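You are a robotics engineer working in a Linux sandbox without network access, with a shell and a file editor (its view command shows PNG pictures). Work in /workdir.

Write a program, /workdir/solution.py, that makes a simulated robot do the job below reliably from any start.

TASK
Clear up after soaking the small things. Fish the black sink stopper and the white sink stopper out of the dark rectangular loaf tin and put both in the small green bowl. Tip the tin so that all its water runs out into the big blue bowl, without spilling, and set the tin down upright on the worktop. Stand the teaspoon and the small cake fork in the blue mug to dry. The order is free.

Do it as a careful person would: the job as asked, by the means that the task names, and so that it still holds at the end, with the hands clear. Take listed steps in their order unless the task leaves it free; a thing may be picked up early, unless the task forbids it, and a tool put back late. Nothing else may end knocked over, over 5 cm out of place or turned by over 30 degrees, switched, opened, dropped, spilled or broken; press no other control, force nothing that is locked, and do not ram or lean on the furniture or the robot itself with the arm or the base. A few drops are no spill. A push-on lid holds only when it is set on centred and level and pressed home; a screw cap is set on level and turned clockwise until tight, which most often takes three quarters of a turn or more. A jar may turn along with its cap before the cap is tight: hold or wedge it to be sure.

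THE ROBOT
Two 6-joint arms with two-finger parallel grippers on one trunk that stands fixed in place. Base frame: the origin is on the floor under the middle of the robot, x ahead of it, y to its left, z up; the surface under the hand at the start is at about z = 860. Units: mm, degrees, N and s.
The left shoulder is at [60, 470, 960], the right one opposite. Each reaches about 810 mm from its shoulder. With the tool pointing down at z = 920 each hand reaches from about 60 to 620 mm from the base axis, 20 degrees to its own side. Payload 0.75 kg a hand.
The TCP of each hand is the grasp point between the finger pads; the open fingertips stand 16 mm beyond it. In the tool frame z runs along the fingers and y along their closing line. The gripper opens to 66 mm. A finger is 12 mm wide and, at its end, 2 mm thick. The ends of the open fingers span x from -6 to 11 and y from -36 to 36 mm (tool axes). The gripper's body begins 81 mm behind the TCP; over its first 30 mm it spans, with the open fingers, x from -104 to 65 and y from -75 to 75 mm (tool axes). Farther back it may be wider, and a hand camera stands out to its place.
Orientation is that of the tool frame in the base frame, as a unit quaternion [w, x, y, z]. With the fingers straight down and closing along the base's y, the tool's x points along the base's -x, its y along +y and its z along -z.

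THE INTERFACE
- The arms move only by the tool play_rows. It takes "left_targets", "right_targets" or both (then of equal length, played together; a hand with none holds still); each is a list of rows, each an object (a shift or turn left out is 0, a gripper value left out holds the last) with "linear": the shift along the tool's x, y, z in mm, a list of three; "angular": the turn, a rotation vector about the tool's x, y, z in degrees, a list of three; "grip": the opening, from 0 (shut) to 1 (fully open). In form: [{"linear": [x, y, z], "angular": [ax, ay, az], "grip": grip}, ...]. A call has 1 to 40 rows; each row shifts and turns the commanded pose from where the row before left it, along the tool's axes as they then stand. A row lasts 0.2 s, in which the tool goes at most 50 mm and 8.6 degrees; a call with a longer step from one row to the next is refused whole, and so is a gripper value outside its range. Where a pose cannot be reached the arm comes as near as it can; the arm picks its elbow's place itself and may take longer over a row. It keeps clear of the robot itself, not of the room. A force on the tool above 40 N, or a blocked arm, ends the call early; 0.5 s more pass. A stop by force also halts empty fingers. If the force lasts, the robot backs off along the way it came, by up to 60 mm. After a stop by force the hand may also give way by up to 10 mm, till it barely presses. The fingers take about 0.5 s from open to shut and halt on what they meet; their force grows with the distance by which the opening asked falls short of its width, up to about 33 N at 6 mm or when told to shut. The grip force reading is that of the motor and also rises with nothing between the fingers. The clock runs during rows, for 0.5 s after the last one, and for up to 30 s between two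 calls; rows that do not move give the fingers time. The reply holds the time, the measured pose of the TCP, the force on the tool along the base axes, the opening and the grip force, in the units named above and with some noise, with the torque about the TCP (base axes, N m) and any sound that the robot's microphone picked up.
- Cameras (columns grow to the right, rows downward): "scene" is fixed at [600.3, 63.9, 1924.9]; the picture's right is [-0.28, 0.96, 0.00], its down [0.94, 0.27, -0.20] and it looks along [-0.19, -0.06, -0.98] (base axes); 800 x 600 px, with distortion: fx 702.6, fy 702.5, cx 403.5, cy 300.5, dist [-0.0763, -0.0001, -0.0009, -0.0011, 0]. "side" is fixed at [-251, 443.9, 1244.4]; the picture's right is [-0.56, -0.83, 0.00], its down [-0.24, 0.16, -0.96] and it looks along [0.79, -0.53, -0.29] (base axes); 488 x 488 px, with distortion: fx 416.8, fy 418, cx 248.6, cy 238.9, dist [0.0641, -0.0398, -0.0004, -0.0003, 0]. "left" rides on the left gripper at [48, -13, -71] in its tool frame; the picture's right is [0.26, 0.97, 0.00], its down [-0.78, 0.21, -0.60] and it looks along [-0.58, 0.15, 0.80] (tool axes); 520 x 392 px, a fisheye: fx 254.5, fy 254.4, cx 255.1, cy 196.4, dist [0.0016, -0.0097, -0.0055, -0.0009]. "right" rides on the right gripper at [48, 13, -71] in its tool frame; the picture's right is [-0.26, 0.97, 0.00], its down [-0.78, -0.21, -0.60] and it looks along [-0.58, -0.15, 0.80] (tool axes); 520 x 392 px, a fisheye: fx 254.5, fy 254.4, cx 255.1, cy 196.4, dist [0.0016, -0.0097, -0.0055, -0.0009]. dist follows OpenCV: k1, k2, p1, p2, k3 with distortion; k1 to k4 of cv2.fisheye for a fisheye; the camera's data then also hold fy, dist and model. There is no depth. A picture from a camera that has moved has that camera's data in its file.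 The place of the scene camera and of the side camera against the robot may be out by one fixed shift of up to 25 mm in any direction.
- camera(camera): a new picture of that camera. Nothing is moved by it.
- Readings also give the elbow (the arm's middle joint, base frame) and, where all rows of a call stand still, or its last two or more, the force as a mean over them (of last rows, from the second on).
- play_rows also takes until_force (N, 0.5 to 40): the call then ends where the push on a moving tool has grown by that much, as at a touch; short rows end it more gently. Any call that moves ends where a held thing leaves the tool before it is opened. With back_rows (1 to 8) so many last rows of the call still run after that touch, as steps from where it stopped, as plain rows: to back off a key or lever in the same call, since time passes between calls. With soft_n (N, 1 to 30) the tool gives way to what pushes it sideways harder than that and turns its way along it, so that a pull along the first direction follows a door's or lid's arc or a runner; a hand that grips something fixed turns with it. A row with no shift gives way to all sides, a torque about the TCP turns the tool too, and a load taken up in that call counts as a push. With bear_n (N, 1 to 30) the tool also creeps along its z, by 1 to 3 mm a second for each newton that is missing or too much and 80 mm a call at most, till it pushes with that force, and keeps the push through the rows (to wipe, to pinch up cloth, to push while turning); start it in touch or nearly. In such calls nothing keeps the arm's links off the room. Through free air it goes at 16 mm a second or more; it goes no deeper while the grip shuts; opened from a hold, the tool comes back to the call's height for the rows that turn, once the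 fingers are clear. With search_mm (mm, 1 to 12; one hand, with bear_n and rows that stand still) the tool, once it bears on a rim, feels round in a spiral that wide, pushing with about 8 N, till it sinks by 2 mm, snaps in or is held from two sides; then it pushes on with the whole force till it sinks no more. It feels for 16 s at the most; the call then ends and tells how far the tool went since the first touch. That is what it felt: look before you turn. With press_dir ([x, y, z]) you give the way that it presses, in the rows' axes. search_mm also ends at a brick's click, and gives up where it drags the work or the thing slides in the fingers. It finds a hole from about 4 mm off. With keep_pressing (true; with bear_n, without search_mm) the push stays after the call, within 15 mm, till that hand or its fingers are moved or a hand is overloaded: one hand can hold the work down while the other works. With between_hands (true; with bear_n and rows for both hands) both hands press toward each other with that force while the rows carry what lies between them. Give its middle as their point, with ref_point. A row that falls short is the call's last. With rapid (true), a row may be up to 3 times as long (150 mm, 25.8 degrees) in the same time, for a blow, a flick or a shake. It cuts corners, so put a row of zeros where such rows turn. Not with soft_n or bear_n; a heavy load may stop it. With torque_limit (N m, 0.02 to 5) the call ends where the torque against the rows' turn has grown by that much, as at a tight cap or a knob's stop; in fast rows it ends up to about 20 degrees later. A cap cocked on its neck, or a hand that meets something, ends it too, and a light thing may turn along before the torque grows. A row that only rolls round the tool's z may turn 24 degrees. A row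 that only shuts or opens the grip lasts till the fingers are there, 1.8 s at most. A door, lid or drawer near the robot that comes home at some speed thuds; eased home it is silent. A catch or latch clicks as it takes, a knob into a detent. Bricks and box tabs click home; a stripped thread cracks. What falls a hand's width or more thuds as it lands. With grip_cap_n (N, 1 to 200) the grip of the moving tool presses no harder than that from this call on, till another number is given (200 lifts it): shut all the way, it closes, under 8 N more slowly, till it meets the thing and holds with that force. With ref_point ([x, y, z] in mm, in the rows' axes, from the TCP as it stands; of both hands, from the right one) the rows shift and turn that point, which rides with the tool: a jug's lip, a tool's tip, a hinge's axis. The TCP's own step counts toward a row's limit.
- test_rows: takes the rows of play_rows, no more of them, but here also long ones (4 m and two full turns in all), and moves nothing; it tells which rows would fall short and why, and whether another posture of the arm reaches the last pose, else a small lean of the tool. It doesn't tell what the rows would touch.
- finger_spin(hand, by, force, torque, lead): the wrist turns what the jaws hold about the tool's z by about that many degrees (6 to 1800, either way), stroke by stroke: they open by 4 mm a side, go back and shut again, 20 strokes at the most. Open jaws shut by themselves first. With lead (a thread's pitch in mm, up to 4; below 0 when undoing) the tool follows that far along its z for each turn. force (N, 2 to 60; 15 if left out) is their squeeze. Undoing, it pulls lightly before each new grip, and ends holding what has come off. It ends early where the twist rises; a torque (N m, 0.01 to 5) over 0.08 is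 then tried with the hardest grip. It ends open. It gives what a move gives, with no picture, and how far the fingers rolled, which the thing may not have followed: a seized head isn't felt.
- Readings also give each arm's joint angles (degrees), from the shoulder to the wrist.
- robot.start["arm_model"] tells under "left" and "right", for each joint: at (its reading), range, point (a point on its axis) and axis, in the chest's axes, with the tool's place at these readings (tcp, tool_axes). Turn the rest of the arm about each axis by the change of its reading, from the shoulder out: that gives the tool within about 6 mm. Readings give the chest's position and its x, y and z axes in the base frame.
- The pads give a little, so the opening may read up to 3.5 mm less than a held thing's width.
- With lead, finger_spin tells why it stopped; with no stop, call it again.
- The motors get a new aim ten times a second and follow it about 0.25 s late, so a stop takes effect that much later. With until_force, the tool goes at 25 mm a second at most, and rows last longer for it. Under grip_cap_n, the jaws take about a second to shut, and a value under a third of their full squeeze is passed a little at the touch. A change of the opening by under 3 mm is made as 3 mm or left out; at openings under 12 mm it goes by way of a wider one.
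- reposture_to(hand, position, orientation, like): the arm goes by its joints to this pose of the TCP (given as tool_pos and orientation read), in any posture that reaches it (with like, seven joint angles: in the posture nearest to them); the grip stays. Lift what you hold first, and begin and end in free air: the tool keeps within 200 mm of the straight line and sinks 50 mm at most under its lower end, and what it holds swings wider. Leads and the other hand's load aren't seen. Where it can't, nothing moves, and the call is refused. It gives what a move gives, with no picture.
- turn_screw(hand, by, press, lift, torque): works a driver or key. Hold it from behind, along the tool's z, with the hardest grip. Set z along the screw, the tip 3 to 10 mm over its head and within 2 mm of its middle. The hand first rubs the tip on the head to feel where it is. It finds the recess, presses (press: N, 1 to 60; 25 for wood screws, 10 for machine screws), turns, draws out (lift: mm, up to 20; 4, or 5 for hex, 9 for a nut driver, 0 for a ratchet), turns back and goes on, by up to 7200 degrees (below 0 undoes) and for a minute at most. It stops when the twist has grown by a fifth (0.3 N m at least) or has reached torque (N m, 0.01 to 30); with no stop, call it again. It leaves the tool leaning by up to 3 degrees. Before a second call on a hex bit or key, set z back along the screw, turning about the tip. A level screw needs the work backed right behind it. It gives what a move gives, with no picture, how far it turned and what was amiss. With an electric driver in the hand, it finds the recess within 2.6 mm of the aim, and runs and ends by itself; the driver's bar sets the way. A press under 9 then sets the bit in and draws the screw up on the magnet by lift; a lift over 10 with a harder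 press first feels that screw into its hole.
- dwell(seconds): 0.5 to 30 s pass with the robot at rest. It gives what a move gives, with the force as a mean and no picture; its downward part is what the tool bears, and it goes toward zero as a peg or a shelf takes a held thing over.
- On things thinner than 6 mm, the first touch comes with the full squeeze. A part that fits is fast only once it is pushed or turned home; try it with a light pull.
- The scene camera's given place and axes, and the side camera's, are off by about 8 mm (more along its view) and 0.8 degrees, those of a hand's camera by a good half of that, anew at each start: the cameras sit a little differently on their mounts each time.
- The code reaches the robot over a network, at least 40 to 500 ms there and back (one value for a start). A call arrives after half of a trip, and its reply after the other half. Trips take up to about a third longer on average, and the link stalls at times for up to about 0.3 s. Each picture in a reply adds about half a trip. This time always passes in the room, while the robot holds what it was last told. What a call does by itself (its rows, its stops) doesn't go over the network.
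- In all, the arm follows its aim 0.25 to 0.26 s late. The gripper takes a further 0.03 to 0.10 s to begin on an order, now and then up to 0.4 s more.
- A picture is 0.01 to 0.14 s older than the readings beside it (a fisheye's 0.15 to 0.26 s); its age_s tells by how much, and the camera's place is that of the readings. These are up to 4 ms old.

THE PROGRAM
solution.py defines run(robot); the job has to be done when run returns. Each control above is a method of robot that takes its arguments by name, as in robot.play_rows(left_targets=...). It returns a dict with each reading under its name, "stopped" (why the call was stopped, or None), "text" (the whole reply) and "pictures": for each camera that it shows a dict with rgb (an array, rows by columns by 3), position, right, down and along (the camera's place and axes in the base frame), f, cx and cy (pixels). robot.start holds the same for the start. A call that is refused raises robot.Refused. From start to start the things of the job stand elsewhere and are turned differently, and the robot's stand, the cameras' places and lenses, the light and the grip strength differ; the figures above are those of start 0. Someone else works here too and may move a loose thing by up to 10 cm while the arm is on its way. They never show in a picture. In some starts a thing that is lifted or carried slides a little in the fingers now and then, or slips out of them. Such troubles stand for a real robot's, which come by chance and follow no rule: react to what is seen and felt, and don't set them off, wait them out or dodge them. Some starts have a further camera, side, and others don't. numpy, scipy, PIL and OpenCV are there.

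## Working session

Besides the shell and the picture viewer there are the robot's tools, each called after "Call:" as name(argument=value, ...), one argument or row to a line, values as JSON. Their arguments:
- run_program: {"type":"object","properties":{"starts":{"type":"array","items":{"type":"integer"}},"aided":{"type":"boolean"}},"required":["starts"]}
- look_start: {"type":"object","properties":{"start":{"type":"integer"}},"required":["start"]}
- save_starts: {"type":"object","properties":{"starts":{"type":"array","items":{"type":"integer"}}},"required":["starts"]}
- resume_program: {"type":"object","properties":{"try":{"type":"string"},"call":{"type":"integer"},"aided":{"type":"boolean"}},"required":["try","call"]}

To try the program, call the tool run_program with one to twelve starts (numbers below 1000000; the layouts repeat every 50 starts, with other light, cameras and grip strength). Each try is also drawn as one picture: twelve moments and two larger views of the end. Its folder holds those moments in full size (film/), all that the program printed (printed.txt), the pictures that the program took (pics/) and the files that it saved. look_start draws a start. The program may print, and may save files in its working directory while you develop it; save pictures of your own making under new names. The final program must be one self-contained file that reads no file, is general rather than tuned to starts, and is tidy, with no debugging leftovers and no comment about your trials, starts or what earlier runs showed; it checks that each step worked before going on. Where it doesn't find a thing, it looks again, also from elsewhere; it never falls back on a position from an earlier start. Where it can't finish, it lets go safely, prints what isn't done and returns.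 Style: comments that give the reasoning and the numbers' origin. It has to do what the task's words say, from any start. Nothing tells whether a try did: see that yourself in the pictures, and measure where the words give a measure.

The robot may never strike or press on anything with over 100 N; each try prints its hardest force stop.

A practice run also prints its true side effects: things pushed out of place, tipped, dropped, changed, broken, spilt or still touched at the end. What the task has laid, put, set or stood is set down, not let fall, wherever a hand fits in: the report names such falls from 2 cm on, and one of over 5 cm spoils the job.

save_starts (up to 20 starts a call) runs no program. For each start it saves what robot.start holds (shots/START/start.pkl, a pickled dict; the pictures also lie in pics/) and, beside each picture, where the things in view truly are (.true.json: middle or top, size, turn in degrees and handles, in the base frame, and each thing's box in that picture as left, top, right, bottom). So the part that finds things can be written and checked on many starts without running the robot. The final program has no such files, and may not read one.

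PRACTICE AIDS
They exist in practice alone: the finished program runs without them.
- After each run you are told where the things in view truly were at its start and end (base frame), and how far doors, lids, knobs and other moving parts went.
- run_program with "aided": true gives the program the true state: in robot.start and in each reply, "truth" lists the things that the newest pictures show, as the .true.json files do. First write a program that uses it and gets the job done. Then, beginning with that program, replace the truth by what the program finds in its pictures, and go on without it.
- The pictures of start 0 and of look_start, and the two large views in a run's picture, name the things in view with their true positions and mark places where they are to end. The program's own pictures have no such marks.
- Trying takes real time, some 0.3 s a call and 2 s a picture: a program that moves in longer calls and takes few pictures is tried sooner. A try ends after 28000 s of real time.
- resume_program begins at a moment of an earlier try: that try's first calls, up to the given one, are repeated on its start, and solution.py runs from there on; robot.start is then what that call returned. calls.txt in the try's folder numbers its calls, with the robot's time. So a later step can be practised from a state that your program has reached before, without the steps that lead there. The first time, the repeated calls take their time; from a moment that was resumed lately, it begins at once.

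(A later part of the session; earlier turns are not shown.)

```bash
cd /workdir; cat src/p03* src/p04*
```

```text
# ---------------------------------------------------------------------------------------------
# Pictures
# ---------------------------------------------------------------------------------------------


def sample(image, pixels):
    pixels = pixels.astype(np.float32)
    return cv2.remap(image, pixels[..., 0], pixels[..., 1], cv2.INTER_LINEAR)


def edge_directions(image, faint):
    """The gradient as a unit vector, fading out below the slope `faint`: blind to brightness."""
    slope = np.dstack([cv2.Sobel(image, -1, 1, 0), cv2.Sobel(image, -1, 0, 1)]) / 8
    return slope / np.sqrt((slope**2).sum(-1, keepdims=True) + faint**2)


class Picture:
    """One picture with its lens; `clear` marks the pixels that show the room."""

    def __init__(self, data):
        self.rgb = data["rgb"].astype(np.float32)
        axes = np.array([data["right"], data["down"], data["along"]]).T
        self.given = shift(*data["position"])
        self.given[:3, :3] = Rotation.from_matrix(axes).as_matrix()
        self.focal = np.array([data["f"], data.get("fy", data["f"])])
        self.centre = np.array([data["cx"], data["cy"]])
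        self.dist = np.array(data.get("dist", [0.0] * 5))
        self.fisheye = data.get("model") == "fisheye"
        # Whiteness parts white rims from blue and green walls. Its root evens out the grain.
        white = (self.rgb.mean(-1) + self.rgb.min(-1)) / 2
        self.tone = cv2.GaussianBlur(np.sqrt(255 * white), (0, 0), 0.8)
        self.clear = np.zeros(white.shape, np.float32)
        self.clear[3:-3, 3:-3] = 1
        if self.fisheye:  # the lens's image circle ends just beyond one focal length
            rows, columns = np.indices(white.shape)
            self.clear *= np.hypot(columns - self.centre[0], rows - self.centre[1]) < self.focal[0]

    def project(self, camera, points):
        x, y, z = np.moveaxis(apply(inverse(camera), points), -1, 0)
        k = self.dist
        if self.fisheye:
            r = np.hypot(x, y) + 1e-9
            t = np.minimum(np.arctan2(r, z), 1.45)
            gain = t * np.polyval([*k[3::-1], 1], t * t) / r
            return np.stack([x * gain, y * gain], -1) * self.focal + self.centre
        x, y = x / np.maximum(z, 1), y / np.maximum(z, 1)
        r2 = np.minimum(x * x + y * y, 2.0)
        gain = np.polyval([k[4], k[1], k[0], 1], r2)
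        return np.stack([x * gain + 2 * k[2] * x * y + k[3] * (r2 + 2 * x * x),
                         y * gain + k[2] * (r2 + 2 * y * y) + 2 * k[3] * x * y],
                        -1) * self.focal + self.centre

    def hide(self, pixels):
        """Take this polygon, and 4 pixels around it, as covered by the robot."""
        polygon = [np.round(pixels).astype(np.int32)]
        cv2.fillPoly(self.clear, polygon, 0)
        cv2.polylines(self.clear, polygon, True, 0, 8)

    def hide_balls(self, camera, balls):
        """Take the hull of these balls (x, y, z, radius) as covered."""
        around = np.r_[np.eye(3), -np.eye(3), unit(np.array(list(itertools.product([-1, 1], repeat=3))))]
        points = (balls[:, None, :3] + balls[:, None, 3:] * around).reshape(-1, 3)
        self.hide(cv2.convexHull(self.project(camera, points).astype(np.float32)))

    def shows(self, pixels):
        return sample(self.clear, pixels[None])[0] > 0.99

    def edges(self, pixels, toward_bright, reach):
        """Offset and strength (0 to 1) of the best rising edge within `reach` of each pixel."""
        at = np.arange(-reach - 1.5, reach + 1.6, 0.5)
        tones = sample(self.tone, pixels[:, None] + toward_bright[:, None] * at[:, None])
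        slope, at = (tones[:, 4:] - tones[:, :-4]) / 2, at[2:-2]
        peak = (slope[:, 1:-1] >= slope[:, :-2]) & (slope[:, 1:-1] > slope[:, 2:])
        best = np.argmax(slope[:, 1:-1] * peak * np.exp(-0.5 * (at[1:-1] / reach)**2), 1)
        i = np.arange(len(best))
        before, top, after = slope[i, best], slope[i, best + 1], slope[i, best + 2]
        offset = at[best + 1] + 0.25 * (before - after) / np.minimum(before - 2 * top + after, -1e-6)
        valid = peak[i, best] & self.shows(pixels)
        # Grain makes slopes of about 1 tone a pixel; from 4 on an edge counts in full.
        return np.where(valid, offset, 0), valid * np.clip((top - 0.8) / 3.2, 0, 1)

    def search(self, camera, name, low, high, pull=0.0):
        """The best matches (score, x, y, yaw) of a thing's outline between these corners.

        The picture is laid flat on the outline's plane. The score is the mean agreement of
        the edge directions, 1 at the most; what is covered counts against it from a third on.
        Each mm away from the middle costs `pull`, which decides where an outline could slide.
        """
        cell = 2.0
        points, tangents = OUTLINE[name][:, 0], OUTLINE[name][:, 1]
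        level = np.median(points[:, 2])
        half = int(length(points[:, :2]).max() / cell) + 4
        xs, ys = (np.arange(a - half * cell, b + half * cell, cell) for a, b in zip(low, high))
        pixels = self.project(camera, np.stack(np.broadcast_arrays(xs, ys[:, None], level), -1))
        clear = (sample(self.clear, pixels) > 0.99).astype(np.float32)
        flat = cv2.GaussianBlur(sample(self.tone, pixels), (0, 0), 0.8)
        field = edge_directions(flat, 2.0) * clear[..., None]
        eye, middle = origin(camera), np.add(low, high) / 2
        best = np.full((2, len(ys) - 2 * half, len(xs) - 2 * half), -1.0)
        for yaw in np.arange(0, PERIOD.get(name, 1), 4.0):
            # Points above the plane are drawn where the camera sees them on it.
            spots = apply(turn(z=yaw), points)[:, :2]
            spots += (middle - eye[:2]) * (points[:, 2:] - level) / (eye[2] - level)
            column, row = np.clip(np.round(spots / cell).astype(int) + half, 0, 2 * half).T
            stencil = np.zeros((2 * half + 1, 2 * half + 1, 3), np.float32)
            normals = apply(turn(z=yaw + 90), tangents) + [0, 0, 1]
            np.add.at(stencil, (row, column), normals / len(points))
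            match = cv2.matchTemplate(field, np.ascontiguousarray(stencil[..., :2]), cv2.TM_CCORR)
            share = cv2.matchTemplate(clear, np.ascontiguousarray(stencil[..., 2]), cv2.TM_CCORR)
            score = match / np.maximum(share, 0.67)
            best = np.where(score > best[0], [score, np.full_like(score, yaw)], best)
        xs, ys = np.meshgrid(xs[half:-half], ys[half:-half])
        score = best[0] - pull * np.hypot(xs - middle[0], ys - middle[1])
        peaks = (score == cv2.dilate(score, np.ones((15, 15)))) & (score > 0.5)
        found = np.stack([score, xs, ys, best[1]], -1)[peaks]
        return found[np.argsort(-found[:, 0])][:8]


# ---------------------------------------------------------------------------------------------
# What is known of the room. The cameras and the arms are each off by a centimetre and some
# degrees, so their errors are estimated along with the things' places, in one Kalman filter
# that is fed with the edges of the things, whose sizes and heights are known.
# ---------------------------------------------------------------------------------------------


class Estimate:
    """Mean and covariance of named groups of unknowns."""

    def __init__(self):
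        self.slots, self.mean, self.cov = {}, np.zeros(0), np.zeros((0, 0))

    def __getitem__(self, name):
        return self.mean[self.slots[name]]

    def __contains__(self, name):
        return name in self.slots

    def fade(self, name, keep, spread):
        """Keep this share of a group's value and let it wander by `spread`."""
        i = self.slots[name]
        self.mean[i] *= keep
        self.cov[i] *= keep
        self.cov[:, i] *= keep
        self.cov[i, i] += np.square(spread)

    def put(self, name, value, spread):
        """Set a group anew, unrelated to all the others."""
        if name not in self:
            self.slots[name] = len(self.mean) + np.arange(len(value))
            self.mean, self.cov = np.pad(self.mean, (0, len(value))), np.pad(self.cov, (0, len(value)))
        self.fade(name, 0, spread)
        self.mean[self.slots[name]] = value

    def at(self, mean):
        other = copy.copy(self)
        other.mean = mean
        return other

    def fitted(self, picture, draw, names, rough=True, faint=1.5):
        """The estimate after matching edges, and for each edge point whether it was found.

        draw(estimate) gives the pixels of the edge points and of a step along each edge. It
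        depends on the groups in `names`. The unknowns u count standard deviations.
        """
        root = np.linalg.cholesky(self.cov)

        def outline(u):
            pixels, ahead = draw(self.at(self.mean + root @ u))
            return pixels, unit(ahead - pixels)[:, ::-1] * [1, -1]

        def slopes(u):
            mean = self.mean + root @ u
            used = np.concatenate([self.slots[name] for name in names])
            here = draw(self.at(mean))[0]
            steps = [draw(self.at(mean + step))[0] - here for step in 0.01 * np.eye(len(mean))[used]]
            return np.stack(steps, -1) / 0.01 @ root[used]

        u = np.zeros(len(self.mean))
        if rough:
            # Edges are only caught from a few pixels off. So first try a grid, 3 pixels fine and
            # 3 deviations wide, along the three ways in which the drawing is most likely off.
            (pixels, normals), slope = outline(u), slopes(u)
            across = np.einsum("pi,piu->pu", normals, slope)
            _, spreads, ways = np.linalg.svd(across / np.sqrt(len(pixels)), full_matrices=False)
            steps = [np.linspace(-3, 3, 2 * min(int(s) + 1, 14) + 1) for s in spreads[:3]]
            grid = np.array(list(itertools.product(*steps)))
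            tried = pixels + np.einsum("piw,gw->gpi", slope @ ways[:3].T, grid)
            field = edge_directions(cv2.GaussianBlur(picture.tone, (0, 0), 1.5), faint)
            agreement = (sample(field * picture.clear[..., None], tried) * normals).sum(-1)
            u = grid[np.argmax(agreement.clip(0).mean(-1) - 0.004 * (grid**2).sum(1))] @ ways[:3]

        slope = slopes(u)
        for reach in (6, 4, 3, 2):
            pixels, normals = outline(u)
            offsets, strengths = picture.edges(pixels, normals, reach)
            across = np.einsum("pi,piu->pu", normals, slope)
            seen = offsets + across @ u
            for _ in range(4):
                # Cauchy weights drop stray edges. An edge point counts as good to 1 pixel, though
                # it scatters less, since its neighbours share its bias.
                misses = seen - across @ u
                weights = strengths / (1 + (3 * misses / reach)**2)
                information = np.eye(len(u)) + across.T @ (weights[:, None] * across)
                u = np.linalg.solve(information, across.T @ (weights * seen))
        result = copy.deepcopy(self)
        result.mean = self.mean + root @ u
        result.cov = root @ np.linalg.solve(information, root.T)
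        return result, (np.abs(misses) < 1.5) & (strengths > 0.15)


LEAST_VIEW = 0.3  # the share of an outline that has to be in view to tell anything


def placed(place):
    return shift(place[0], place[1]) @ turn(z=place[2])


class World:
    # What the joint offsets leave unexplained of a hand's pose (mm, degrees): flex and play.
    FLEX = np.array([1.5, 1.5, 1.5, 0.35, 0.35, 0.35])

    def __init__(self, start):
        self.known = Estimate()
        self.mount, self.last_joints = {}, {}
        self.lying = set()  # the things that stand or lie where they were last seen
        # The spreads are those that the robot's description gives for its cameras and joints.
        self.known.put("scene", np.zeros(6), [16, 16, 18, 0.8, 0.8, 0.8])
        for side in SHOULDER:
            self.mount[side] = inverse(read_pose(start, side)) @ Picture(start["pictures"][side]).given
            self.last_joints[side] = joints_for(side, read_pose(start, side))
            self.known.put((side, "mount"), np.zeros(6), [5, 3, 5, 0.4, 0.4, 0.4])
            self.known.put((side, "joints"), np.zeros(6), [1.3, 1.3, 1.3, 4, 4, 4])
            self.known.put((side, "foot"), np.zeros(3), [2.5, 2.5, 2.5])
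            self.known.put((side, "flex"), np.zeros(6), self.FLEX)

    def __getitem__(self, name):
        """A thing's pose on the worktop, at z = 0."""
        return placed(self.known[name])

    def true_tool(self, side, q, known=None):
        known = known or self.known
        tool = nudged(forward(side, q + known[side, "joints"]), known[side, "flex"])
        return shift(*known[side, "foot"]) @ tool

    def read_joints(self, side, tool):
        """The joint readings at which the tool truly has this pose."""
        tool = nudged(shift(*-self.known[side, "foot"]) @ tool, -self.known[side, "flex"])
        return joints_for(side, tool) - self.known[side, "joints"]

    def arm_moved(self, side, q):
        """Flex that was seen in one posture says little of a posture 40 degrees away."""
        keep = np.exp(-length(q - self.last_joints[side]) / 40 - 0.02)
        self.known.fade((side, "flex"), keep, self.FLEX * np.sqrt(1 - keep**2))
        self.last_joints[side] = q

    def lens(self, side, known=None):
        """The hand camera's pose in its tool frame."""
        return nudged(self.mount[side], (known or self.known)[side, "mount"])

    def camera(self, name, picture, known=None):
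        known = known or self.known
        if name not in SHOULDER:
            return nudged(picture.given, known[name])
        q = joints_for(name, picture.given @ inverse(self.mount[name]))
        return self.true_tool(name, q, known) @ self.lens(name, known)

    def fit_mount(self, side, picture, opening):
        """Learn how the camera sits on the hand from the fingers' silhouettes."""
        edges = np.concatenate([edge(line, 3) for line in both_fingers(FINGER_OUTLINE, opening)])

        def draw(known):
            return picture.project(self.lens(side, known), np.cumsum(edges, 1).swapaxes(0, 1))

        # Against the wall the silhouette is far stronger than the edges within the fingers.
        known, found = self.known.fitted(picture, draw, [(side, "mount")], faint=15.0)
        if found.mean() > 0.6:
            self.known = known
        return found.mean()

    def in_view(self, camera, picture, name):
        """Which points of a thing's outline the picture should show."""
        eye, points = self.camera(camera, picture), apply(self[name], OUTLINE[name][:, 0])
        # From flatter than 17 degrees a rim can't be told from the wall below it.
        return picture.shows(picture.project(eye, points)) & (unit(origin(eye) - points)[:, 2] > 0.3)

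    def fit_things(self, camera, picture, names, rough=True):
        """Learn from these things' edges in a picture. Tell for each what share of them was found.

        A thing that has been moved or is covered matches in few points. It is left out.
        """
        edges, shares = {}, {}
        for name in sorted(names):
            good = self.in_view(camera, picture, name)
            if good.mean() > LEAST_VIEW:
                edges[name] = np.cumsum(OUTLINE[name][good], 1).swapaxes(0, 1)

        def draw(trial):
            points = [apply(placed(trial[name]), edges[name]) for name in edges]
            return picture.project(self.camera(camera, picture, trial), np.concatenate(points, 1))

        own = [camera] if camera not in SHOULDER else [
            (camera, group) for group in ("mount", "joints", "foot", "flex")]
        while edges:
            result, found = self.known.fitted(picture, draw, own + list(edges), rough)
            parts = np.split(found, np.cumsum([e.shape[1] for e in edges.values()])[:-1])
            shares.update(zip(edges, map(np.mean, parts)))
            good = {name: edges[name] for name in edges if shares[name] > 0.5}
            if len(good) == len(edges):
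                self.known = result
                break
            edges = good
        return shares

    def note(self, name, place):
        """Take a thing's place from a search. If that is as expected, what was known is kept."""
        place = np.array(place)
        self.lying.add(name)
        if name in self.known:
            period = PERIOD.get(name, 360)
            off = place - self.known[name]
            off[2] = (off[2] + period / 2) % period - period / 2
            if length(off[:2]) < 5 and abs(off[2]) < 5:
                self.known.fade(name, 1, [2, 2, 1 if name in PERIOD else 0])
                return
            place[2] = self.known[name][2] + off[2]
        self.known.put(name, place, [100, 100, 10 if name in PERIOD else 0.01])

    def gaps(self, points, shapes=VESSELS):
        """How far each point is from the nearest vessel's wall, inside or outside of it."""
        gap = np.full(points.shape[:-1], 1000.0)
        for name, (half, radius, top, narrowing) in shapes.items():
            if name not in self.lying:
                continue
            local = apply(inverse(self[name]), points)
            beyond = np.abs(local[..., :2]) - half
            out = length(beyond.clip(0)) + beyond.max(-1).clip(None, 0) - radius
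            above = local[..., 2] - top
            if narrowing is None:
                here = np.hypot(out.clip(0), above.clip(0)) + np.maximum(out, above).clip(None, 0)
            else:
                within = -out - np.polyval(narrowing, above.clip(None, 0) / (WORKTOP - top))
                here = np.hypot(np.where(out < 0, within.clip(0), out), above.clip(0))
                here = np.where((out < 0) & (above < 0), within, here)
            gap = np.minimum(gap, here)
        return gap


def read_pose(reply, side):
    pose = shift(*reply[side + "_tool_pos"])
    pose[:3, :3] = Rotation.from_quat(np.roll(reply[side + "_orientation"], -1)).as_matrix()
    return pose
```

```bash
cd /workdir; cat src/p05*
```

```text
# ---------------------------------------------------------------------------------------------
# Moving an arm. Poses are true poses in the room; the World turns them into the arm's own terms.
# ---------------------------------------------------------------------------------------------

FULL_OPENING, EMPTY_OPENING = 66.0, 1.0
CLEAR_HEIGHT = 1010.0  # above the vessels and above cutlery that stands in the mug
TOO_COSTLY = 100.0


class Setback(Exception):
    """A step did not work out; it may be tried again."""


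class Moved(Setback):
    """A thing is no longer where it was seen."""


class Lost(Setback):
    """No camera finds a thing."""


class Plan:
    """The cheapest of some options. `further` adds to an option's cost and is slow to reckon."""

    def __init__(self, options, costs, further=lambda option: 0.0):
        self.cost, self.option = TOO_COSTLY, None
        for i in np.argsort(costs):
            if costs[i] >= self.cost:
                break
            cost = costs[i] + further(options[i])
            if cost < self.cost:
                self.cost, self.option = cost, options[i]

    def best(self, what):
        if self.option is None:
            raise Setback(f"there is no way to {what}")
        return self.option


def between(first, last, shares):
    change = difference(last, first)
    return np.array([nudged(first, change * share) for share in shares])


def shortage(margin, least, ample):
    """A cost: 0 for an ample margin, rising to 1 at the least one, and TOO_COSTLY below that."""
    return np.clip((ample - margin) / (ample - least), 0, None)**2 + TOO_COSTLY * (margin < least)


def choices(**values):
    """All combinations of these values, as one array for each."""
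    return [a.ravel() for a in np.meshgrid(*values.values(), indexing="ij")]


def carried(pose, balls):
    return np.c_[apply(pose, balls[:, :3]), balls[:, 3]]


class Arm:
    def __init__(self, robot, world, side):
        self.robot, self.world, self.side = robot, world, side
        self.read(robot.start)
        self.command = self.q  # the joint angles that the next row starts from
        self.trim = np.zeros(6)  # what is added to them to make up for sag and friction
        self.load = np.zeros((0, 4))  # what is held, as balls in the tool frame
        self.taken_at = None  # the tool's pose at which that was taken
        self.mishaps = []  # joint angles at which something went wrong

    def read(self, reply):
        self.q = joints_for(self.side, read_pose(reply, self.side))
        self.opening = reply[self.side + "_grip_width"]
        self.world.arm_moved(self.side, self.q)

    @property
    def tool(self):
        return self.world.true_tool(self.side, self.q)

    def play(self, joints, opening=None, rest=0):
        """Run through these joint angles, one set a row, and then rest for some rows."""
        joints = [self.command, *joints]
        joints += joints[-1:] * rest
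        poses = forward(self.side, np.array(joints))
        rows = [{"linear": origin(step).tolist(), "angular": rotation_vector(step).tolist()}
                for step in inverse(poses[:-1]) @ poses[1:]]
        if opening is not None:
            rows[0]["grip"] = opening / FULL_OPENING
        for first in range(0, len(rows), 40):
            part = rows[first:first + 40]
            reply = self.robot.play_rows(**{self.side + "_targets": part})
            self.read(reply)
            self.command = joints[first + len(part)]
            if reply["stopped"]:  # the next row then starts from the measured pose
                self.command, self.trim = self.q, np.zeros(6)
            if len(self.load) and self.opening < EMPTY_OPENING:
                self.load = self.load[:0]
                raise Setback(f"it has slipped out of the {self.side} hand")
            if reply["stopped"]:
                self.mishaps.append(self.q)
                raise Setback(f"the {self.side} arm {reply['stopped']}")
            lag = difference(read_pose(reply, self.side), poses[first + len(part)])
            if length(lag[:3]) > 60 or length(lag[3:]) > 12:  # twice the sag under the full tin
                raise Setback(f"the {self.side} arm doesn't follow")

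    def follow(self, joints, speed, spin, **options):
        """Run along finely spaced joint angles at up to speed mm/s and spin degrees/s."""
        joints = np.r_[[self.command], np.clip(joints + self.trim, JOINT_LOW, JOINT_HIGH)]
        poses = forward(self.side, joints)
        steps = inverse(poses[:-1]) @ poses[1:]
        spans = np.maximum(length(origin(steps)) / speed, length(rotation_vector(steps)) / spin)
        times = np.r_[0, np.cumsum(spans + 1e-6)]
        # Rows last 0.2 s. The first and last three are shorter, for a soft start and stop.
        count = int(np.ceil(times[-1] / 0.2)) + 3
        pace = np.minimum(np.minimum(np.arange(count), np.arange(count)[::-1]) + 0.7, 3.7)
        moments = np.cumsum(pace) / pace.sum() * times[-1]
        self.play(np.stack([np.interp(moments, times, q) for q in joints.T], -1), **options)

    def lowest(self, poses):
        """The height of the lowest point of hand and load."""
        balls = np.concatenate([*hand_balls(self.opening), self.load])
        return (apply(poses, balls[:, :3])[..., 2] - balls[:, 3]).min(-1)

    def swing(self, pose, speed=200.0, spin=38.0, **options):
        """Go to a pose by turning each joint evenly, but without dipping down on the way."""
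        self.trim = np.zeros(6)
        joints = np.linspace(self.command, self.world.read_joints(self.side, pose), 40)
        poses = self.world.true_tool(self.side, joints)
        lowest = self.lowest(poses)
        lift = (min(CLEAR_HEIGHT + 15, lowest[0], lowest[-1]) - lowest).clip(0)
        self.follow(self.world.read_joints(self.side, shift(z=lift) @ poses), speed, spin, **options)

    def glide(self, poses, speed=100.0, spin=25.0, **options):
        """Go in straight lines through one pose or several."""
        poses = [self.world.true_tool(self.side, self.command - self.trim), *np.reshape(poses, (-1, 4, 4))]
        path = [between(a, b, np.linspace(0, 1, 13)) for a, b in zip(poses, poses[1:])]
        joints = self.world.read_joints(self.side, np.concatenate(path))
        if np.abs(np.diff(joints, axis=0)).max() > 45:
            raise Setback(f"the {self.side} arm can't go that way")
        self.follow(joints, speed, spin, **options)

    def retrim(self):
        """Aim beyond by as much as each joint now trails. That stays alike while it goes one way."""
        self.trim = np.clip(self.command - self.q, -6, 6)

    def rise(self):
        """Go up till hand and load are above everything; at the top, inward if the reach is short."""
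        for _ in range(3):
            tool = self.tool
            missing = CLEAR_HEIGHT - self.lowest(tool)
            if missing <= 0:
                return
            pull = np.arange(0, 81, 10.0)
            inward = unit((SHOULDER[self.side] - origin(tool))[:2])
            # On turning upward the joints trail the other way, which costs some 20 mm.
            tops = shift(pull * inward[0], pull * inward[1], missing + 30) @ tool
            self.retrim()
            self.glide([shift(z=max(missing - 30, 0)) @ tool,
                        tops[np.argmin(self.strain(tops) + (pull / 80)**2)]])

    def touch_down(self, pose):
        """From just above, lower the fingertips onto the surface that they should meet at `pose`."""
        for depth in (4, 7, 10, 13):
            self.glide(shift(z=-depth) @ pose, speed=30)
            if origin(self.tool)[2] - origin(pose)[2] + depth > 3:
                break
        # Fingers that press would scrape as they shut. Friction keeps the arm down without it.
        self.play([self.q])
        self.trim = np.zeros(6)

    def grip(self, opening):
        self.play([], opening=opening, rest=2)

    def strain(self, poses):
        """What these poses cost: much near the end of a joint's range, or with a straight elbow.

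        There the joints' friction alone reads as a force near the 40 N that stop the arm. Postures
        near a mishap cost more too, so that the next attempt is a different one.
        """
        q = self.world.read_joints(self.side, poses)
        return (shortage(np.minimum(q - JOINT_LOW, JOINT_HIGH - q).min(-1), 3, 25)
                + 3 * shortage(q[..., 2], 28, 68)
                + sum(2 * np.exp(-(length(q - mishap) / 12)**2) for mishap in self.mishaps))

    def crowding(self, poses, opening, shapes=VESSELS):
        """What these poses cost for bringing the hand near the vessels or the worktop."""
        *fingers, body = hand_balls(opening)
        fingers = np.concatenate(fingers)
        near = self.world.gaps(apply(poses, fingers[:, :3]), shapes) - fingers[:, 3]
        centres = apply(poses, body[:, :3])
        # Low clutter that isn't looked for stands up to 20 mm above the worktop.
        far = np.minimum(self.world.gaps(centres, shapes), centres[..., 2] - WORKTOP - 20) - body[:, 3]
        return 2 * shortage(near.min(-1), 0, 12) + 4 * shortage(far.min(-1), 0, 28)

    def parts(self):
        """The arm's links, hand and load as groups of balls in the room."""
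        elbow, wrist, _ = links(self.side, self.q + self.world.known[self.side, "joints"])
        joints = np.c_[[SHOULDER[self.side], origin(elbow), origin(wrist)], [70, 60, 55]]
        return [joints[:2], joints[1:], *(carried(self.tool, balls) for balls in hand_balls(self.opening))]
```

```bash
cd /workdir; cat src/p06*
```

```text
# ---------------------------------------------------------------------------------------------
# Finding things, and bringing a hand to them
# ---------------------------------------------------------------------------------------------

REACHED = ((250.0, -620.0), (780.0, 620.0))  # the corners of the worktop that the hands can reach
# An outline scores about 0.95 on its own thing, and less where it lies before the bright floor.
# Elsewhere a small outline scores up to 0.8, a large one up to 0.6.
GOOD_MATCH = {**dict.fromkeys(OUTLINE, 0.8), "tin": 0.7, "small bowl": 0.62, "big bowl": 0.6, "plate": 0.6}
SURE_MATCH = 0.9  # asked of a thing that should no longer be lying about


class Lookout:
    def __init__(self, robot):
        self.robot = robot
        self.world = World(robot.start)
        self.arms = {side: Arm(robot, self.world, side) for side in SHOULDER}
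        self.scene = None  # the scene camera's last picture
        self.done = set()  # the things that have been brought where they belong

    def calibrate(self, arm):
        """Hold the fingers up before the bright wall, to see where the camera sits on the hand."""
        for heading, lean in ((10, 65), (25, 75), (-10, 55), (0, 85)):
            arm.swing(shift(*SHOULDER[arm.side]) @ turn(z=heading) @ shift(320, 0, 250)
                      @ pointing(0, lean), rest=1, opening=FULL_OPENING)
            picture = Picture(self.robot.camera(camera=arm.side)["pictures"][arm.side])
            if self.world.fit_mount(arm.side, picture, arm.opening) > 0.9:
                return

    def park(self, arm):
        """Out to the arm's own side, in front of the worktop and out of the scene camera's way."""
        heading = -25 * MIRROR[arm.side]
        pose = shift(*SHOULDER[arm.side]) @ turn(z=heading) @ shift(210, 0, 190) @ pointing(0)
        if length(origin(pose) - origin(arm.tool)) > 50:
            arm.rise()
            arm.swing(pose, opening=None if len(arm.load) else FULL_OPENING)

    def picture(self, camera):
        """A new picture, with the robot and what it holds marked as covered."""
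        picture = Picture(self.robot.camera(camera=camera)["pictures"][camera])
        eye = self.world.camera(camera, picture)
        for side, arm in self.arms.items():
            if side == camera:
                for line in both_fingers(FINGER_COVER, arm.opening):
                    picture.hide(picture.project(self.world.lens(side), edge(line, 6)[:, 0]))
            elif camera == "scene":
                self.scene = picture
                for balls in arm.parts():
                    picture.hide_balls(eye, balls)
            if len(arm.load) and camera in (side, "scene"):
                picture.hide_balls(eye, carried(arm.tool, arm.load))
        return picture

    def survey(self, camera="scene", names=tuple(OUTLINE)):
        """Search a picture all over for these things, and tell which of them it shows."""
        world, picture = self.world, self.picture(camera)
        if camera in SHOULDER:
            world.fit_things(camera, picture, world.lying - set(names))
        seen = set()
        # The vessels come first: they set the picture's scale right for the small things.
        for groups in ([[name] for name in VESSELS], [STOPPERS, CUTLERY]):
            eye, found = world.camera(camera, picture), {}
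            for group in groups:
                found.update(self.tell_apart(picture, eye, [name for name in group if name in names]))
            for name, place in found.items():
                world.note(name, place)
            world.fit_things(camera, picture, found, rough=False)
            seen.update(found)
        return seen

    def tell_apart(self, picture, eye, names):
        """The places of things that look alike: the best matches that don't share one spot."""
        options = []
        for name in names:
            matches = [match for match in picture.search(eye, name, *REACHED)
                       if self.plausible(name, match[1:3])]
            # At a fixed score a thing may also be out of sight.
            unseen = SURE_MATCH if name in self.done - {"tin"} else GOOD_MATCH[name]
            options.append([(unseen, name, None), *((match[0], name, match[1:]) for match in matches)])

        def score(pick):
            spots = [place[:2] for _, _, place in pick if place is not None]
            apart = all(length(a - b) > 20 for a, b in itertools.combinations(spots, 2))
            return apart * sum(option[0] for option in pick)

        best = max(itertools.product(*options), key=score)
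        return {name: place for _, name, place in best if place is not None}

    def plausible(self, name, spot):
        """Loose things don't lie on a vessel's rim, nor are they sought where they belong."""
        if name in VESSELS:
            return True
        home = HOME[name]
        if home in self.world.lying and length(spot - origin(self.world[home])[:2]) < ROUND[home][0]:
            return False
        return self.world.gaps(np.r_[spot, KNOB_TOP][None])[0] > 5

    def find(self, *names):
        """See where everything is. What the scene camera misses of these, the hands look for."""
        missing = set(names) - self.survey()
        for side, arm in self.arms.items():
            for heading, lean in ((35, 15), (55, 0), (15, 0), (35, 35), (35, -15)):
                if missing:
                    arm.swing(shift(*SHOULDER[side]) @ turn(z=heading * MIRROR[side]) @ shift(330, 0, 300)
                              @ pointing(0, lean) @ shift(z=120), rest=1)
                    missing -= self.survey(side, missing)
            self.park(arm)
        if missing:
            raise Lost(f"no camera finds the {' and the '.join(sorted(missing))}")

    def inside(self, vessel):
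        """The tones that the scene camera last saw through a round vessel's mouth."""
        radius, top = ROUND[vessel]
        spots = np.stack(choices(x=np.linspace(-0.9, 0.9, 41), y=np.linspace(-0.9, 0.9, 41)), -1)
        spots = spots[length(spots) < 0.9] * radius
        points = apply(self.world[vessel], np.c_[spots, np.full(len(spots), top)])
        return sample(self.scene.tone, self.scene.project(self.world.camera("scene", self.scene), points[None]))[0]

    def look(self, arm, name):
        """See to a thing's place, by the hand's camera or the scene's. Tell how far it is off."""
        world, missed = self.world, False
        for camera in (arm.side, "scene"):
            picture = self.picture(camera)
            world.fit_things(camera, picture, world.lying - {name})
            if world.in_view(camera, picture, name).mean() <= LEAST_VIEW:
                continue
            known = copy.deepcopy(world.known)
            before = known[name]
            matches = picture.search(world.camera(camera, picture), name, before[:2] - 40,
                                     before[:2] + 40, pull=0.001)
            matched = len(matches) and matches[0, 0] > 0.7
            world.note(name, matches[0, 1:] if matched else before)
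            # A thing that is half covered matches badly, but its edges can still bear out its place.
            share = world.fit_things(camera, picture, [name], rough=False).get(name, 0)
            if share > (0.35 if matched else 0.5):
                off = world.known[name] - before
                return length(off[:2]) + abs(off[2])
            world.known, missed = known, missed or share < 0.25 or matched
        if missed:
            raise Moved(f"the {name} isn't where it was")
        return 0.0

    def viewpoint(self, arm, name, grasp):
        """A pose like `grasp`, well above the vessels, from which the camera sees all of a thing."""
        thing = apply(self.world[name], OUTLINE[name][:, 0])
        ahead, aside, back, tip = choices(ahead=np.arange(-90, 91, 30), aside=[-40, 0, 40],
                                          back=[140, 180, 220], tip=[-30, -15, 0, 15, 30])
        poses = moved_to(grasp, thing.mean(0)) @ turn(y=tip) @ shift(ahead, aside, -back)
        x, y, z = np.moveaxis(apply(inverse(poses @ self.world.lens(arm.side)), thing), -1, 0)
        # The camera's view is clear from 42 to 12 degrees above its axis, and between the fingers.
        up, sideways = np.degrees(np.arctan2(-y, z)), np.degrees(np.arctan2(np.abs(x), z))
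        hidden = (up > 40) | (sideways > 40) | ((up < 14) & (sideways > 14)) | (up < -20)
        cost = (arm.strain(poses) + 6 * hidden.mean(-1) + (tip / 60)**2
                + (length(origin(poses) - origin(grasp) - [0, 0, 150]) / 150)**2
                + TOO_COSTLY * (arm.lowest(poses) < CLEAR_HEIGHT))
        return Plan(poses, cost).best(f"look at the {name}")

    def size_up(self, name, plan):
        """Choose an arm and a grip, and look from close by that the thing is where the plan has it."""
        arm = min(self.arms.values(), key=lambda arm: plan(arm).cost)
        for _ in range(3):
            grip = plan(arm).best(f"take the {name}")
            arm.swing(self.viewpoint(arm, name, self.world[name] @ grip), rest=1, opening=FULL_OPENING)
            if self.look(arm, name) < 15:
                return arm, grip
        raise Moved(f"the {name} doesn't stay in place")

    def close_in(self, arm, name, poses, opening=None):
        """Go through these poses, given in a thing's frame, and see at each that it has stayed."""
        for pose in poses:
            arm.glide(self.world[name] @ pose, speed=70, rest=1, opening=opening)
            if self.look(arm, name) > 8:
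                raise Moved(f"the {name} has moved")
            arm.retrim()

    def take_hold(self, arm, name, widths, balls):
        """Shut the fingers on a thing, and make sure by their opening that it is between them."""
        opening = arm.opening
        arm.grip(0)
        if not widths[0] <= arm.opening <= widths[1]:
            arm.mishaps.append(arm.q)
            arm.grip(opening)
            raise Setback(f"the fingers didn't get hold of the {name}")
        arm.load = carried(inverse(arm.tool) @ self.world[name], balls)
        arm.taken_at = arm.tool
        self.world.lying.discard(name)

    def bring(self, arm, vessel, plan, heights):
        """Lower what is held into a vessel in these steps. If that is moved, find it anew."""
        arm.rise()
        for _ in range(3):
            release = plan().best(f"reach into the {vessel}")
            arm.swing(shift(z=heights[0]) @ self.world[vessel] @ release, rest=1)
            try:
                if self.look(arm, vessel) < 15:
                    self.close_in(arm, vessel, shift(z=heights[1:]) @ release)
                    return
            except Moved:
                self.park(arm)
                self.find(vessel)
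        raise Moved(f"the {vessel} doesn't stay in place")

    def let_go(self, arm, opening):
        arm.load = arm.load[:0]
        arm.grip(opening)

    def put_back(self, arm):
        """Set what is held down where it was taken, gently enough for a tin with water in it."""
        arm.rise()
        above = shift(z=CLEAR_HEIGHT - WORKTOP) @ arm.taken_at
        arm.swing(above, speed=80, spin=20)
        for height in (70, 20, 0):
            arm.retrim()
            arm.glide(shift(z=height) @ arm.taken_at, speed=50)
        self.let_go(arm, min(arm.opening + 30, FULL_OPENING))

    def withdraw(self):
        """Put down what the hands still hold and take them away, starting anew after a stop."""
        for arm in self.arms.values():
            for _ in range(4):
                try:
                    if len(arm.load):
                        self.put_back(arm)
                    self.park(arm)
                    break
                except (Setback, self.robot.Refused) as setback:
                    print(f"While withdrawing: {setback}")


def outline_balls(name, radius):
    return np.c_[OUTLINE[name][:, 0], np.full(len(OUTLINE[name]), radius)]
```

```bash
cd /workdir; cat src/p07* src/p08* src/p09* src/p10*
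```

```text
# ---------------------------------------------------------------------------------------------
# The stoppers
# ---------------------------------------------------------------------------------------------

KNOB_OPENING = 40.0  # 12 mm to spare on either side of a knob
KNOB_RELEASE = 30.0
KNOB_WIDTHS = (9.0, 19.0)


def plan_stopper_release(arm, name, grip):
    """The tool's pose, in the small bowl's frame, that sets a held stopper down."""
    bowl = arm.world["small bowl"]
    # The two lie side by side, 22 mm off the middle, where the floor has risen by some 5 mm.
    spot = shift(0, 22 if name == STOPPERS[0] else -22, SMALL_BOWL_FLOOR + 6 - TIN_FLOOR)
    poses = (turn(z=bearing(origin(bowl) - SHOULDER["left"])) @ spot
             @ turn(z=np.arange(0, 360, 15.0)) @ grip)
    tools = bowl @ poses
    twist = arm.world.read_joints(arm.side, tools)[:, 5]
    return Plan(poses, arm.strain(tools) + arm.strain(shift(z=150) @ tools)
                + arm.crowding(tools, KNOB_RELEASE) + (twist / 150)**2)


def plan_stopper(arm, name):
    """The grip, in the stopper's frame, that takes it by its knob."""
    stopper = arm.world[name]
    lean, swerve = choices(lean=np.arange(0, 31, 5.0), swerve=np.arange(-90, 91, 15.0))
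    heading = bearing(origin(stopper) - SHOULDER[arm.side]) + swerve
    # The fingertips lie 3 mm off the tool's axis. They stay 4 mm above the disc.
    grips = shift(z=KNOB_TOP - 10) @ pointing(heading, lean) @ shift(-3, 0, -10)
    tools = stopper @ grips
    cost = (arm.strain(tools) + arm.strain(shift(z=150) @ tools) + arm.crowding(tools, KNOB_OPENING)
            + (lean / 40)**2 + (swerve / 150)**2)
    return Plan(grips, cost, lambda grip: plan_stopper_release(arm, name, grip).cost)


def move_stopper(lookout, name):
    arm, grip = lookout.size_up(name, lambda arm: plan_stopper(arm, name))
    lookout.close_in(arm, name, shift(z=[90, 45, 14, 0]) @ grip, KNOB_OPENING)
    lookout.take_hold(arm, name, KNOB_WIDTHS, outline_balls(name, 5))
    lookout.bring(arm, "small bowl", lambda: plan_stopper_release(arm, name, grip), [150, 70, 15, 0])
    lookout.let_go(arm, KNOB_RELEASE)


# ---------------------------------------------------------------------------------------------
# The tin
# ---------------------------------------------------------------------------------------------

WALL_OPENING = 44.0
WALL_WIDTHS = (1.5, 9.0)
# The walls slope by 10 degrees and the flange stands out beyond them. At this lean the outer
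# finger meets the flange and, 50 mm lower, the wall, so that the tin can't sag in the grip.
WALL_LEAN, WALL_DEPTH = 14.0, 50.0
CARRY_HEIGHT = 985.0  # of the tin's lowest point: 25 mm above the big bowl
# Water that stands 25 mm deep reaches a corner's rim at 20 degrees, and since the walls slope
# the last of it has left at 80.
FIRST_TILT, LAST_TILT = 14.0, 102.0
# The tilts at which the bowl is looked at again, and the degrees a second on the way to each.
POUR_STAGES = ((26.0, 6), (40.0, 5), (58.0, 6), (80.0, 10), (LAST_TILT, 14))
TIN_CORNERS = np.array([(sx * x, sy * y, z) for sx in (1, -1) for sy in (1, -1)
                        for x, y, z in ((*TIN_HALF, TIN_TOP), (*(TIN_HALF - 16), WORKTOP))])


def tipped(tilt, way):
    """The tin's pose at this tilt, for a way to pour: (downhill, heading, swerve, x, y).

    It is tipped toward its corner in the direction `downhill`. That corner's lip stays over
    (x, y), short of it by the 25 mm that the stream carries. It points to `heading` at first, and
    turns by `swerve` on the way.
    """
    downhill, heading, swerve, x, y = np.moveaxis(way, -1, 0)
    along = np.stack([np.cos(np.radians(downhill)), np.sin(np.radians(downhill))], -1)
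    lip = np.sign(along) * (TIN_HALF - 17.6) + 14 * along
    pose = (turn(z=heading + swerve * (tilt - FIRST_TILT) / (LAST_TILT - FIRST_TILT)) @ shift(-25)
            @ turn(y=tilt) @ turn(z=-downhill) @ shift(-lip[..., 0], -lip[..., 1], -TIN_TOP))
    return shift(x, y, CARRY_HEIGHT - apply(pose, TIN_CORNERS)[..., 2].min(-1)) @ pose


def plan_pour(arm, grip, lifted):
    """The way to pour with this grip, starting from the tin's pose `lifted`."""
    bowl = origin(arm.world["big bowl"])[:2]
    downhill, twist, swerve, nearer = choices(
        downhill=[a + b for a in (0, 180) for b in (-60, -45, -30, 30, 45, 60)],
        twist=np.arange(-75, 76, 15.0), swerve=np.arange(-75, 76, 25.0), nearer=[0, 20, 40, 55])
    ways = np.c_[downhill, bearing(lifted[:2, 0]) + twist + downhill, swerve,
                 bowl + nearer[:, None] * unit(SHOULDER[arm.side][:2] - bowl)]
    tilts = np.array([FIRST_TILT, 30, 50, 75, LAST_TILT])
    tools = tipped(tilts[:, None], ways) @ grip
    joints = arm.world.read_joints(arm.side, np.concatenate([0 * tools[:1] + lifted @ grip, tools]))
    travel = np.abs(np.diff(joints, axis=0)).max(-1)
    # Over a long side the water would come in a broad sheet, so the lip is best led lengthwise.
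    cost = (arm.strain(tools).max(0) + (travel.sum(0) / 250)**2 + TOO_COSTLY * (travel.max(0) > 120)
            + (nearer / 45)**4 + (swerve / 120)**2 + 0.5 * np.sin(np.radians(downhill))**4)
    few = np.argsort(cost)[:100]
    return Plan(ways[few], cost[few] + arm.crowding(tools[:, few], 5, BESIDE_TIN).max(0))


def plan_tin(arm):
    """The grip on the middle of a long wall, in the tin's frame, that is best for pouring."""
    tin = arm.world["tin"]
    lifted = shift(z=CARRY_HEIGHT - WORKTOP) @ tin
    wall, roll, slant = choices(wall=[0, 180], roll=[0, 180], slant=np.arange(-27, 28, 9.0))
    grips = (turn(z=wall) @ shift(0, TIN_HALF[1] - 4, TIN_TOP) @ turn(x=-WALL_LEAN)
             @ shift(z=-WALL_DEPTH) @ pointing(0, slant, roll) @ shift(-3, 0, -16))
    cost = (arm.strain(tin @ grips) + arm.strain(lifted @ grips) + (slant / 40)**2
            + arm.crowding(tin @ grips, WALL_OPENING, BESIDE_TIN))
    return Plan(grips, cost, lambda grip: plan_pour(arm, grip, lifted).cost)


def free_place(arm, place, grip):
    """A place for the tin near this one, with room to the other vessels."""
    x, y = choices(x=np.arange(-60, 61, 6.0), y=np.arange(-120, 121, 6.0))
    places = shift(x, y) @ place
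    room = arm.world.gaps(apply(places, OUTLINE["tin"][:, 0]), BESIDE_TIN).min(-1)
    cost = shortage(room, 5, 35) + arm.strain(places @ grip) + (np.hypot(x, y) / 60)**2
    return Plan(places, cost).best("set the tin down")


def pour_out(lookout, arm, grip, lifted):
    """Tip the tin over the big bowl, and bring it back level whatever happens."""
    lookout.look(arm, "big bowl")
    way = plan_pour(arm, grip, lifted).best("pour into the big bowl")
    arm.retrim()
    arm.glide(tipped(FIRST_TILT, way) @ grip, speed=60, spin=12, rest=1)
    passed = [FIRST_TILT]
    try:
        for tilt, spin in POUR_STAGES:
            if lookout.look(arm, "big bowl") > 15:
                raise Moved("the big bowl has moved")
            arm.retrim()
            tilts = np.linspace(passed[-1], tilt, 4)[1:]
            arm.glide(tipped(tilts, way) @ grip, speed=60, spin=spin)
            passed.extend(tilts)
        arm.play([], rest=15)  # 3 s for the last drops
        lookout.done.add("tin")
    finally:
        for tilts in np.array_split(passed[::-1], min(len(passed), 2)):
            arm.glide(shift(z=20) @ tipped(tilts, way) @ grip)
            arm.retrim()
        arm.glide(shift(z=15) @ lifted @ grip, speed=80, spin=20, rest=1)


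def set_tin_down(lookout, arm, grip, place):
    try:
        lookout.look(arm, "big bowl")
    except Moved:
        lookout.survey(names=BESIDE_TIN)
    place = free_place(arm, place, grip)
    for height in (90, 45, 18, -6):
        arm.retrim()
        arm.glide(shift(z=height) @ place @ grip, speed=25 + height / 2)
    lookout.let_go(arm, WALL_OPENING)
    lookout.world.note("tin", [*origin(place)[:2], bearing(place[:2, 0])])
    arm.glide(arm.tool @ shift(z=-80))


def empty_tin(lookout, name):
    world = lookout.world
    arm, grip = lookout.size_up(name, plan_tin)
    lookout.close_in(arm, name, grip @ shift(z=[-110, -70, -40, -14, 0]), WALL_OPENING)
    lookout.take_hold(arm, name, WALL_WIDTHS, np.c_[TIN_CORNERS, np.zeros(8)])
    # The big bowl's rim may nearly overhang the tin, which therefore moves aside as it rises.
    place = free_place(arm, world[name], grip)
    lifted = shift(z=CARRY_HEIGHT - WORKTOP) @ place
    arm.trim = np.zeros(6)
    arm.glide([shift(z=30) @ world[name] @ grip, shift(z=80) @ place @ grip], speed=50)
    arm.retrim()
    arm.glide(lifted @ grip, speed=50, rest=1)
    try:
        pour_out(lookout, arm, grip, lifted)
    finally:
        if len(arm.load):
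            set_tin_down(lookout, arm, grip, place)


# ---------------------------------------------------------------------------------------------
# The cutlery
# ---------------------------------------------------------------------------------------------

HANDLE_OPENING = 30.0  # 9 mm to spare on either side of a handle
HANDLE_WIDTHS = (1.0, 15.0)
# A piece is held this far from its middle: standing in the mug, that is 25 mm above the rim.
HANDLE_SPOT = -42.0


def plan_cutlery_release(arm, grip, second):
    """The tool's pose, in the mug's frame, that stands a held piece in it head down."""
    facing, tilt = choices(facing=np.arange(0, 360, 10.0), tilt=[5, 10, 15, 20, 25])
    # The piece's top leans away from the hand, so that it falls clear of the fingers. The second
    # piece's tip goes in beside the first one's head, on the hand's side.
    tip = shift(14, 0, MUG_FLOOR + 13) if second else shift(3, 0, MUG_FLOOR + 7)
    poses = turn(z=facing) @ tip @ turn(y=90 - tilt) @ shift(-CUTLERY_HALF, 0, -WORKTOP - 5) @ grip
    mug = arm.world["mug"]
    cost = arm.strain(mug @ poses) + arm.strain(shift(z=140) @ mug @ poses) + ((tilt - 15) / 20)**2
    poses, cost = poses[np.argsort(cost)[:40]], np.sort(cost)[:40]
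    return Plan(poses, cost + arm.crowding(mug @ poses, HANDLE_OPENING)
                + np.minimum(arm.crowding(mug @ poses, HANDLE_OPENING, MUG_HANDLE) / 2, 3))


def plan_cutlery(arm, name, second):
    """The grip, in a piece's frame and with the fingertips on the worktop, that suits it best."""
    lean, sway, roll = choices(lean=np.arange(-25, 36, 5.0), sway=[0, -5, 5, -10, 10, -16, 16], roll=[0, 180])
    # The hand's rail is level with the mug's rim; swaying aside takes its end up and away. A lean
    # lowers the rear corner of a fingertip, which is 10 mm wide, and a sway one of the fingers.
    height = 5 * np.sin(np.radians(abs(lean))) + HANDLE_OPENING / 2 * np.sin(np.radians(abs(sway)))
    grips = (shift(HANDLE_SPOT, 0, WORKTOP + height) @ turn(x=sway) @ pointing(0, lean, roll)
             @ shift(-3, 0, -16))
    tools = arm.world[name] @ grips
    cost = (arm.strain(tools) + arm.strain(shift(z=130) @ tools) + arm.crowding(tools, HANDLE_OPENING)
            + (lean / 50)**2 + (sway / 7)**2)
    if second:
        cost += np.minimum(arm.crowding(tools, HANDLE_OPENING, STANDING_CUTLERY), 6)
    return Plan(grips, cost, lambda grip: plan_cutlery_release(arm, grip, second).cost)


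def stand_cutlery(lookout, name):
    second = bool(lookout.done & set(CUTLERY))
    arm, grip = lookout.size_up(name, lambda arm: plan_cutlery(arm, name, second))
    lookout.close_in(arm, name, shift(z=[90, 45, 12]) @ grip, HANDLE_OPENING)
    arm.touch_down(lookout.world[name] @ grip)
    lookout.take_hold(arm, name, HANDLE_WIDTHS, outline_balls(name, 3))
    lookout.bring(arm, "mug", lambda: plan_cutlery_release(arm, grip, second), [140, 100, 35, 0])
    lookout.let_go(arm, HANDLE_OPENING)


# ---------------------------------------------------------------------------------------------
# The job
# ---------------------------------------------------------------------------------------------

# The stoppers come out before the tin is tipped. The spoon goes into the mug before the fork.
CHORES = {**dict.fromkeys(STOPPERS, move_stopper), "tin": empty_tin, **dict.fromkeys(CUTLERY, stand_cutlery)}
ATTEMPTS = 6
# The change of tone, over a fiftieth of a vessel's mouth, that shows something new in it. Grain
# makes up to half of this; clear water changes the least.
ARRIVAL = {"small bowl": 20.0, "big bowl": 7.0, "mug": 15.0}


def attempt(lookout, name):
    """Do one chore, and see that it has worked."""
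    home = HOME[name]
    lookout.find(name, home)
    before = lookout.inside(home)
    CHORES[name](lookout, name)
    lookout.done.add(name)
    lookout.withdraw()
    seen = lookout.survey()
    after = lookout.inside(home)
    change = np.percentile(np.abs(after - before * np.median(after / before)), 98)
    print(name, 'change %.0f' % change) if change < 1.5 * ARRIVAL[home] else None
    if change < ARRIVAL[home] or (name in seen) != (name == "tin"):
        lookout.done.discard(name)
        raise Setback(f"it isn't seen in the {home}")


def run(robot):
    lookout = Lookout(robot)
    for arm in lookout.arms.values():
        lookout.calibrate(arm)
        lookout.park(arm)
    for name in CHORES:
        for _ in range(ATTEMPTS):
            try:
                attempt(lookout, name)
                break
            except (Setback, robot.Refused) as setback:
                print(f"{name}: {setback}")
                lookout.withdraw()
                if isinstance(setback, Lost):
                    break
    print("Not done:", [name for name in CHORES if name not in lookout.done])
```

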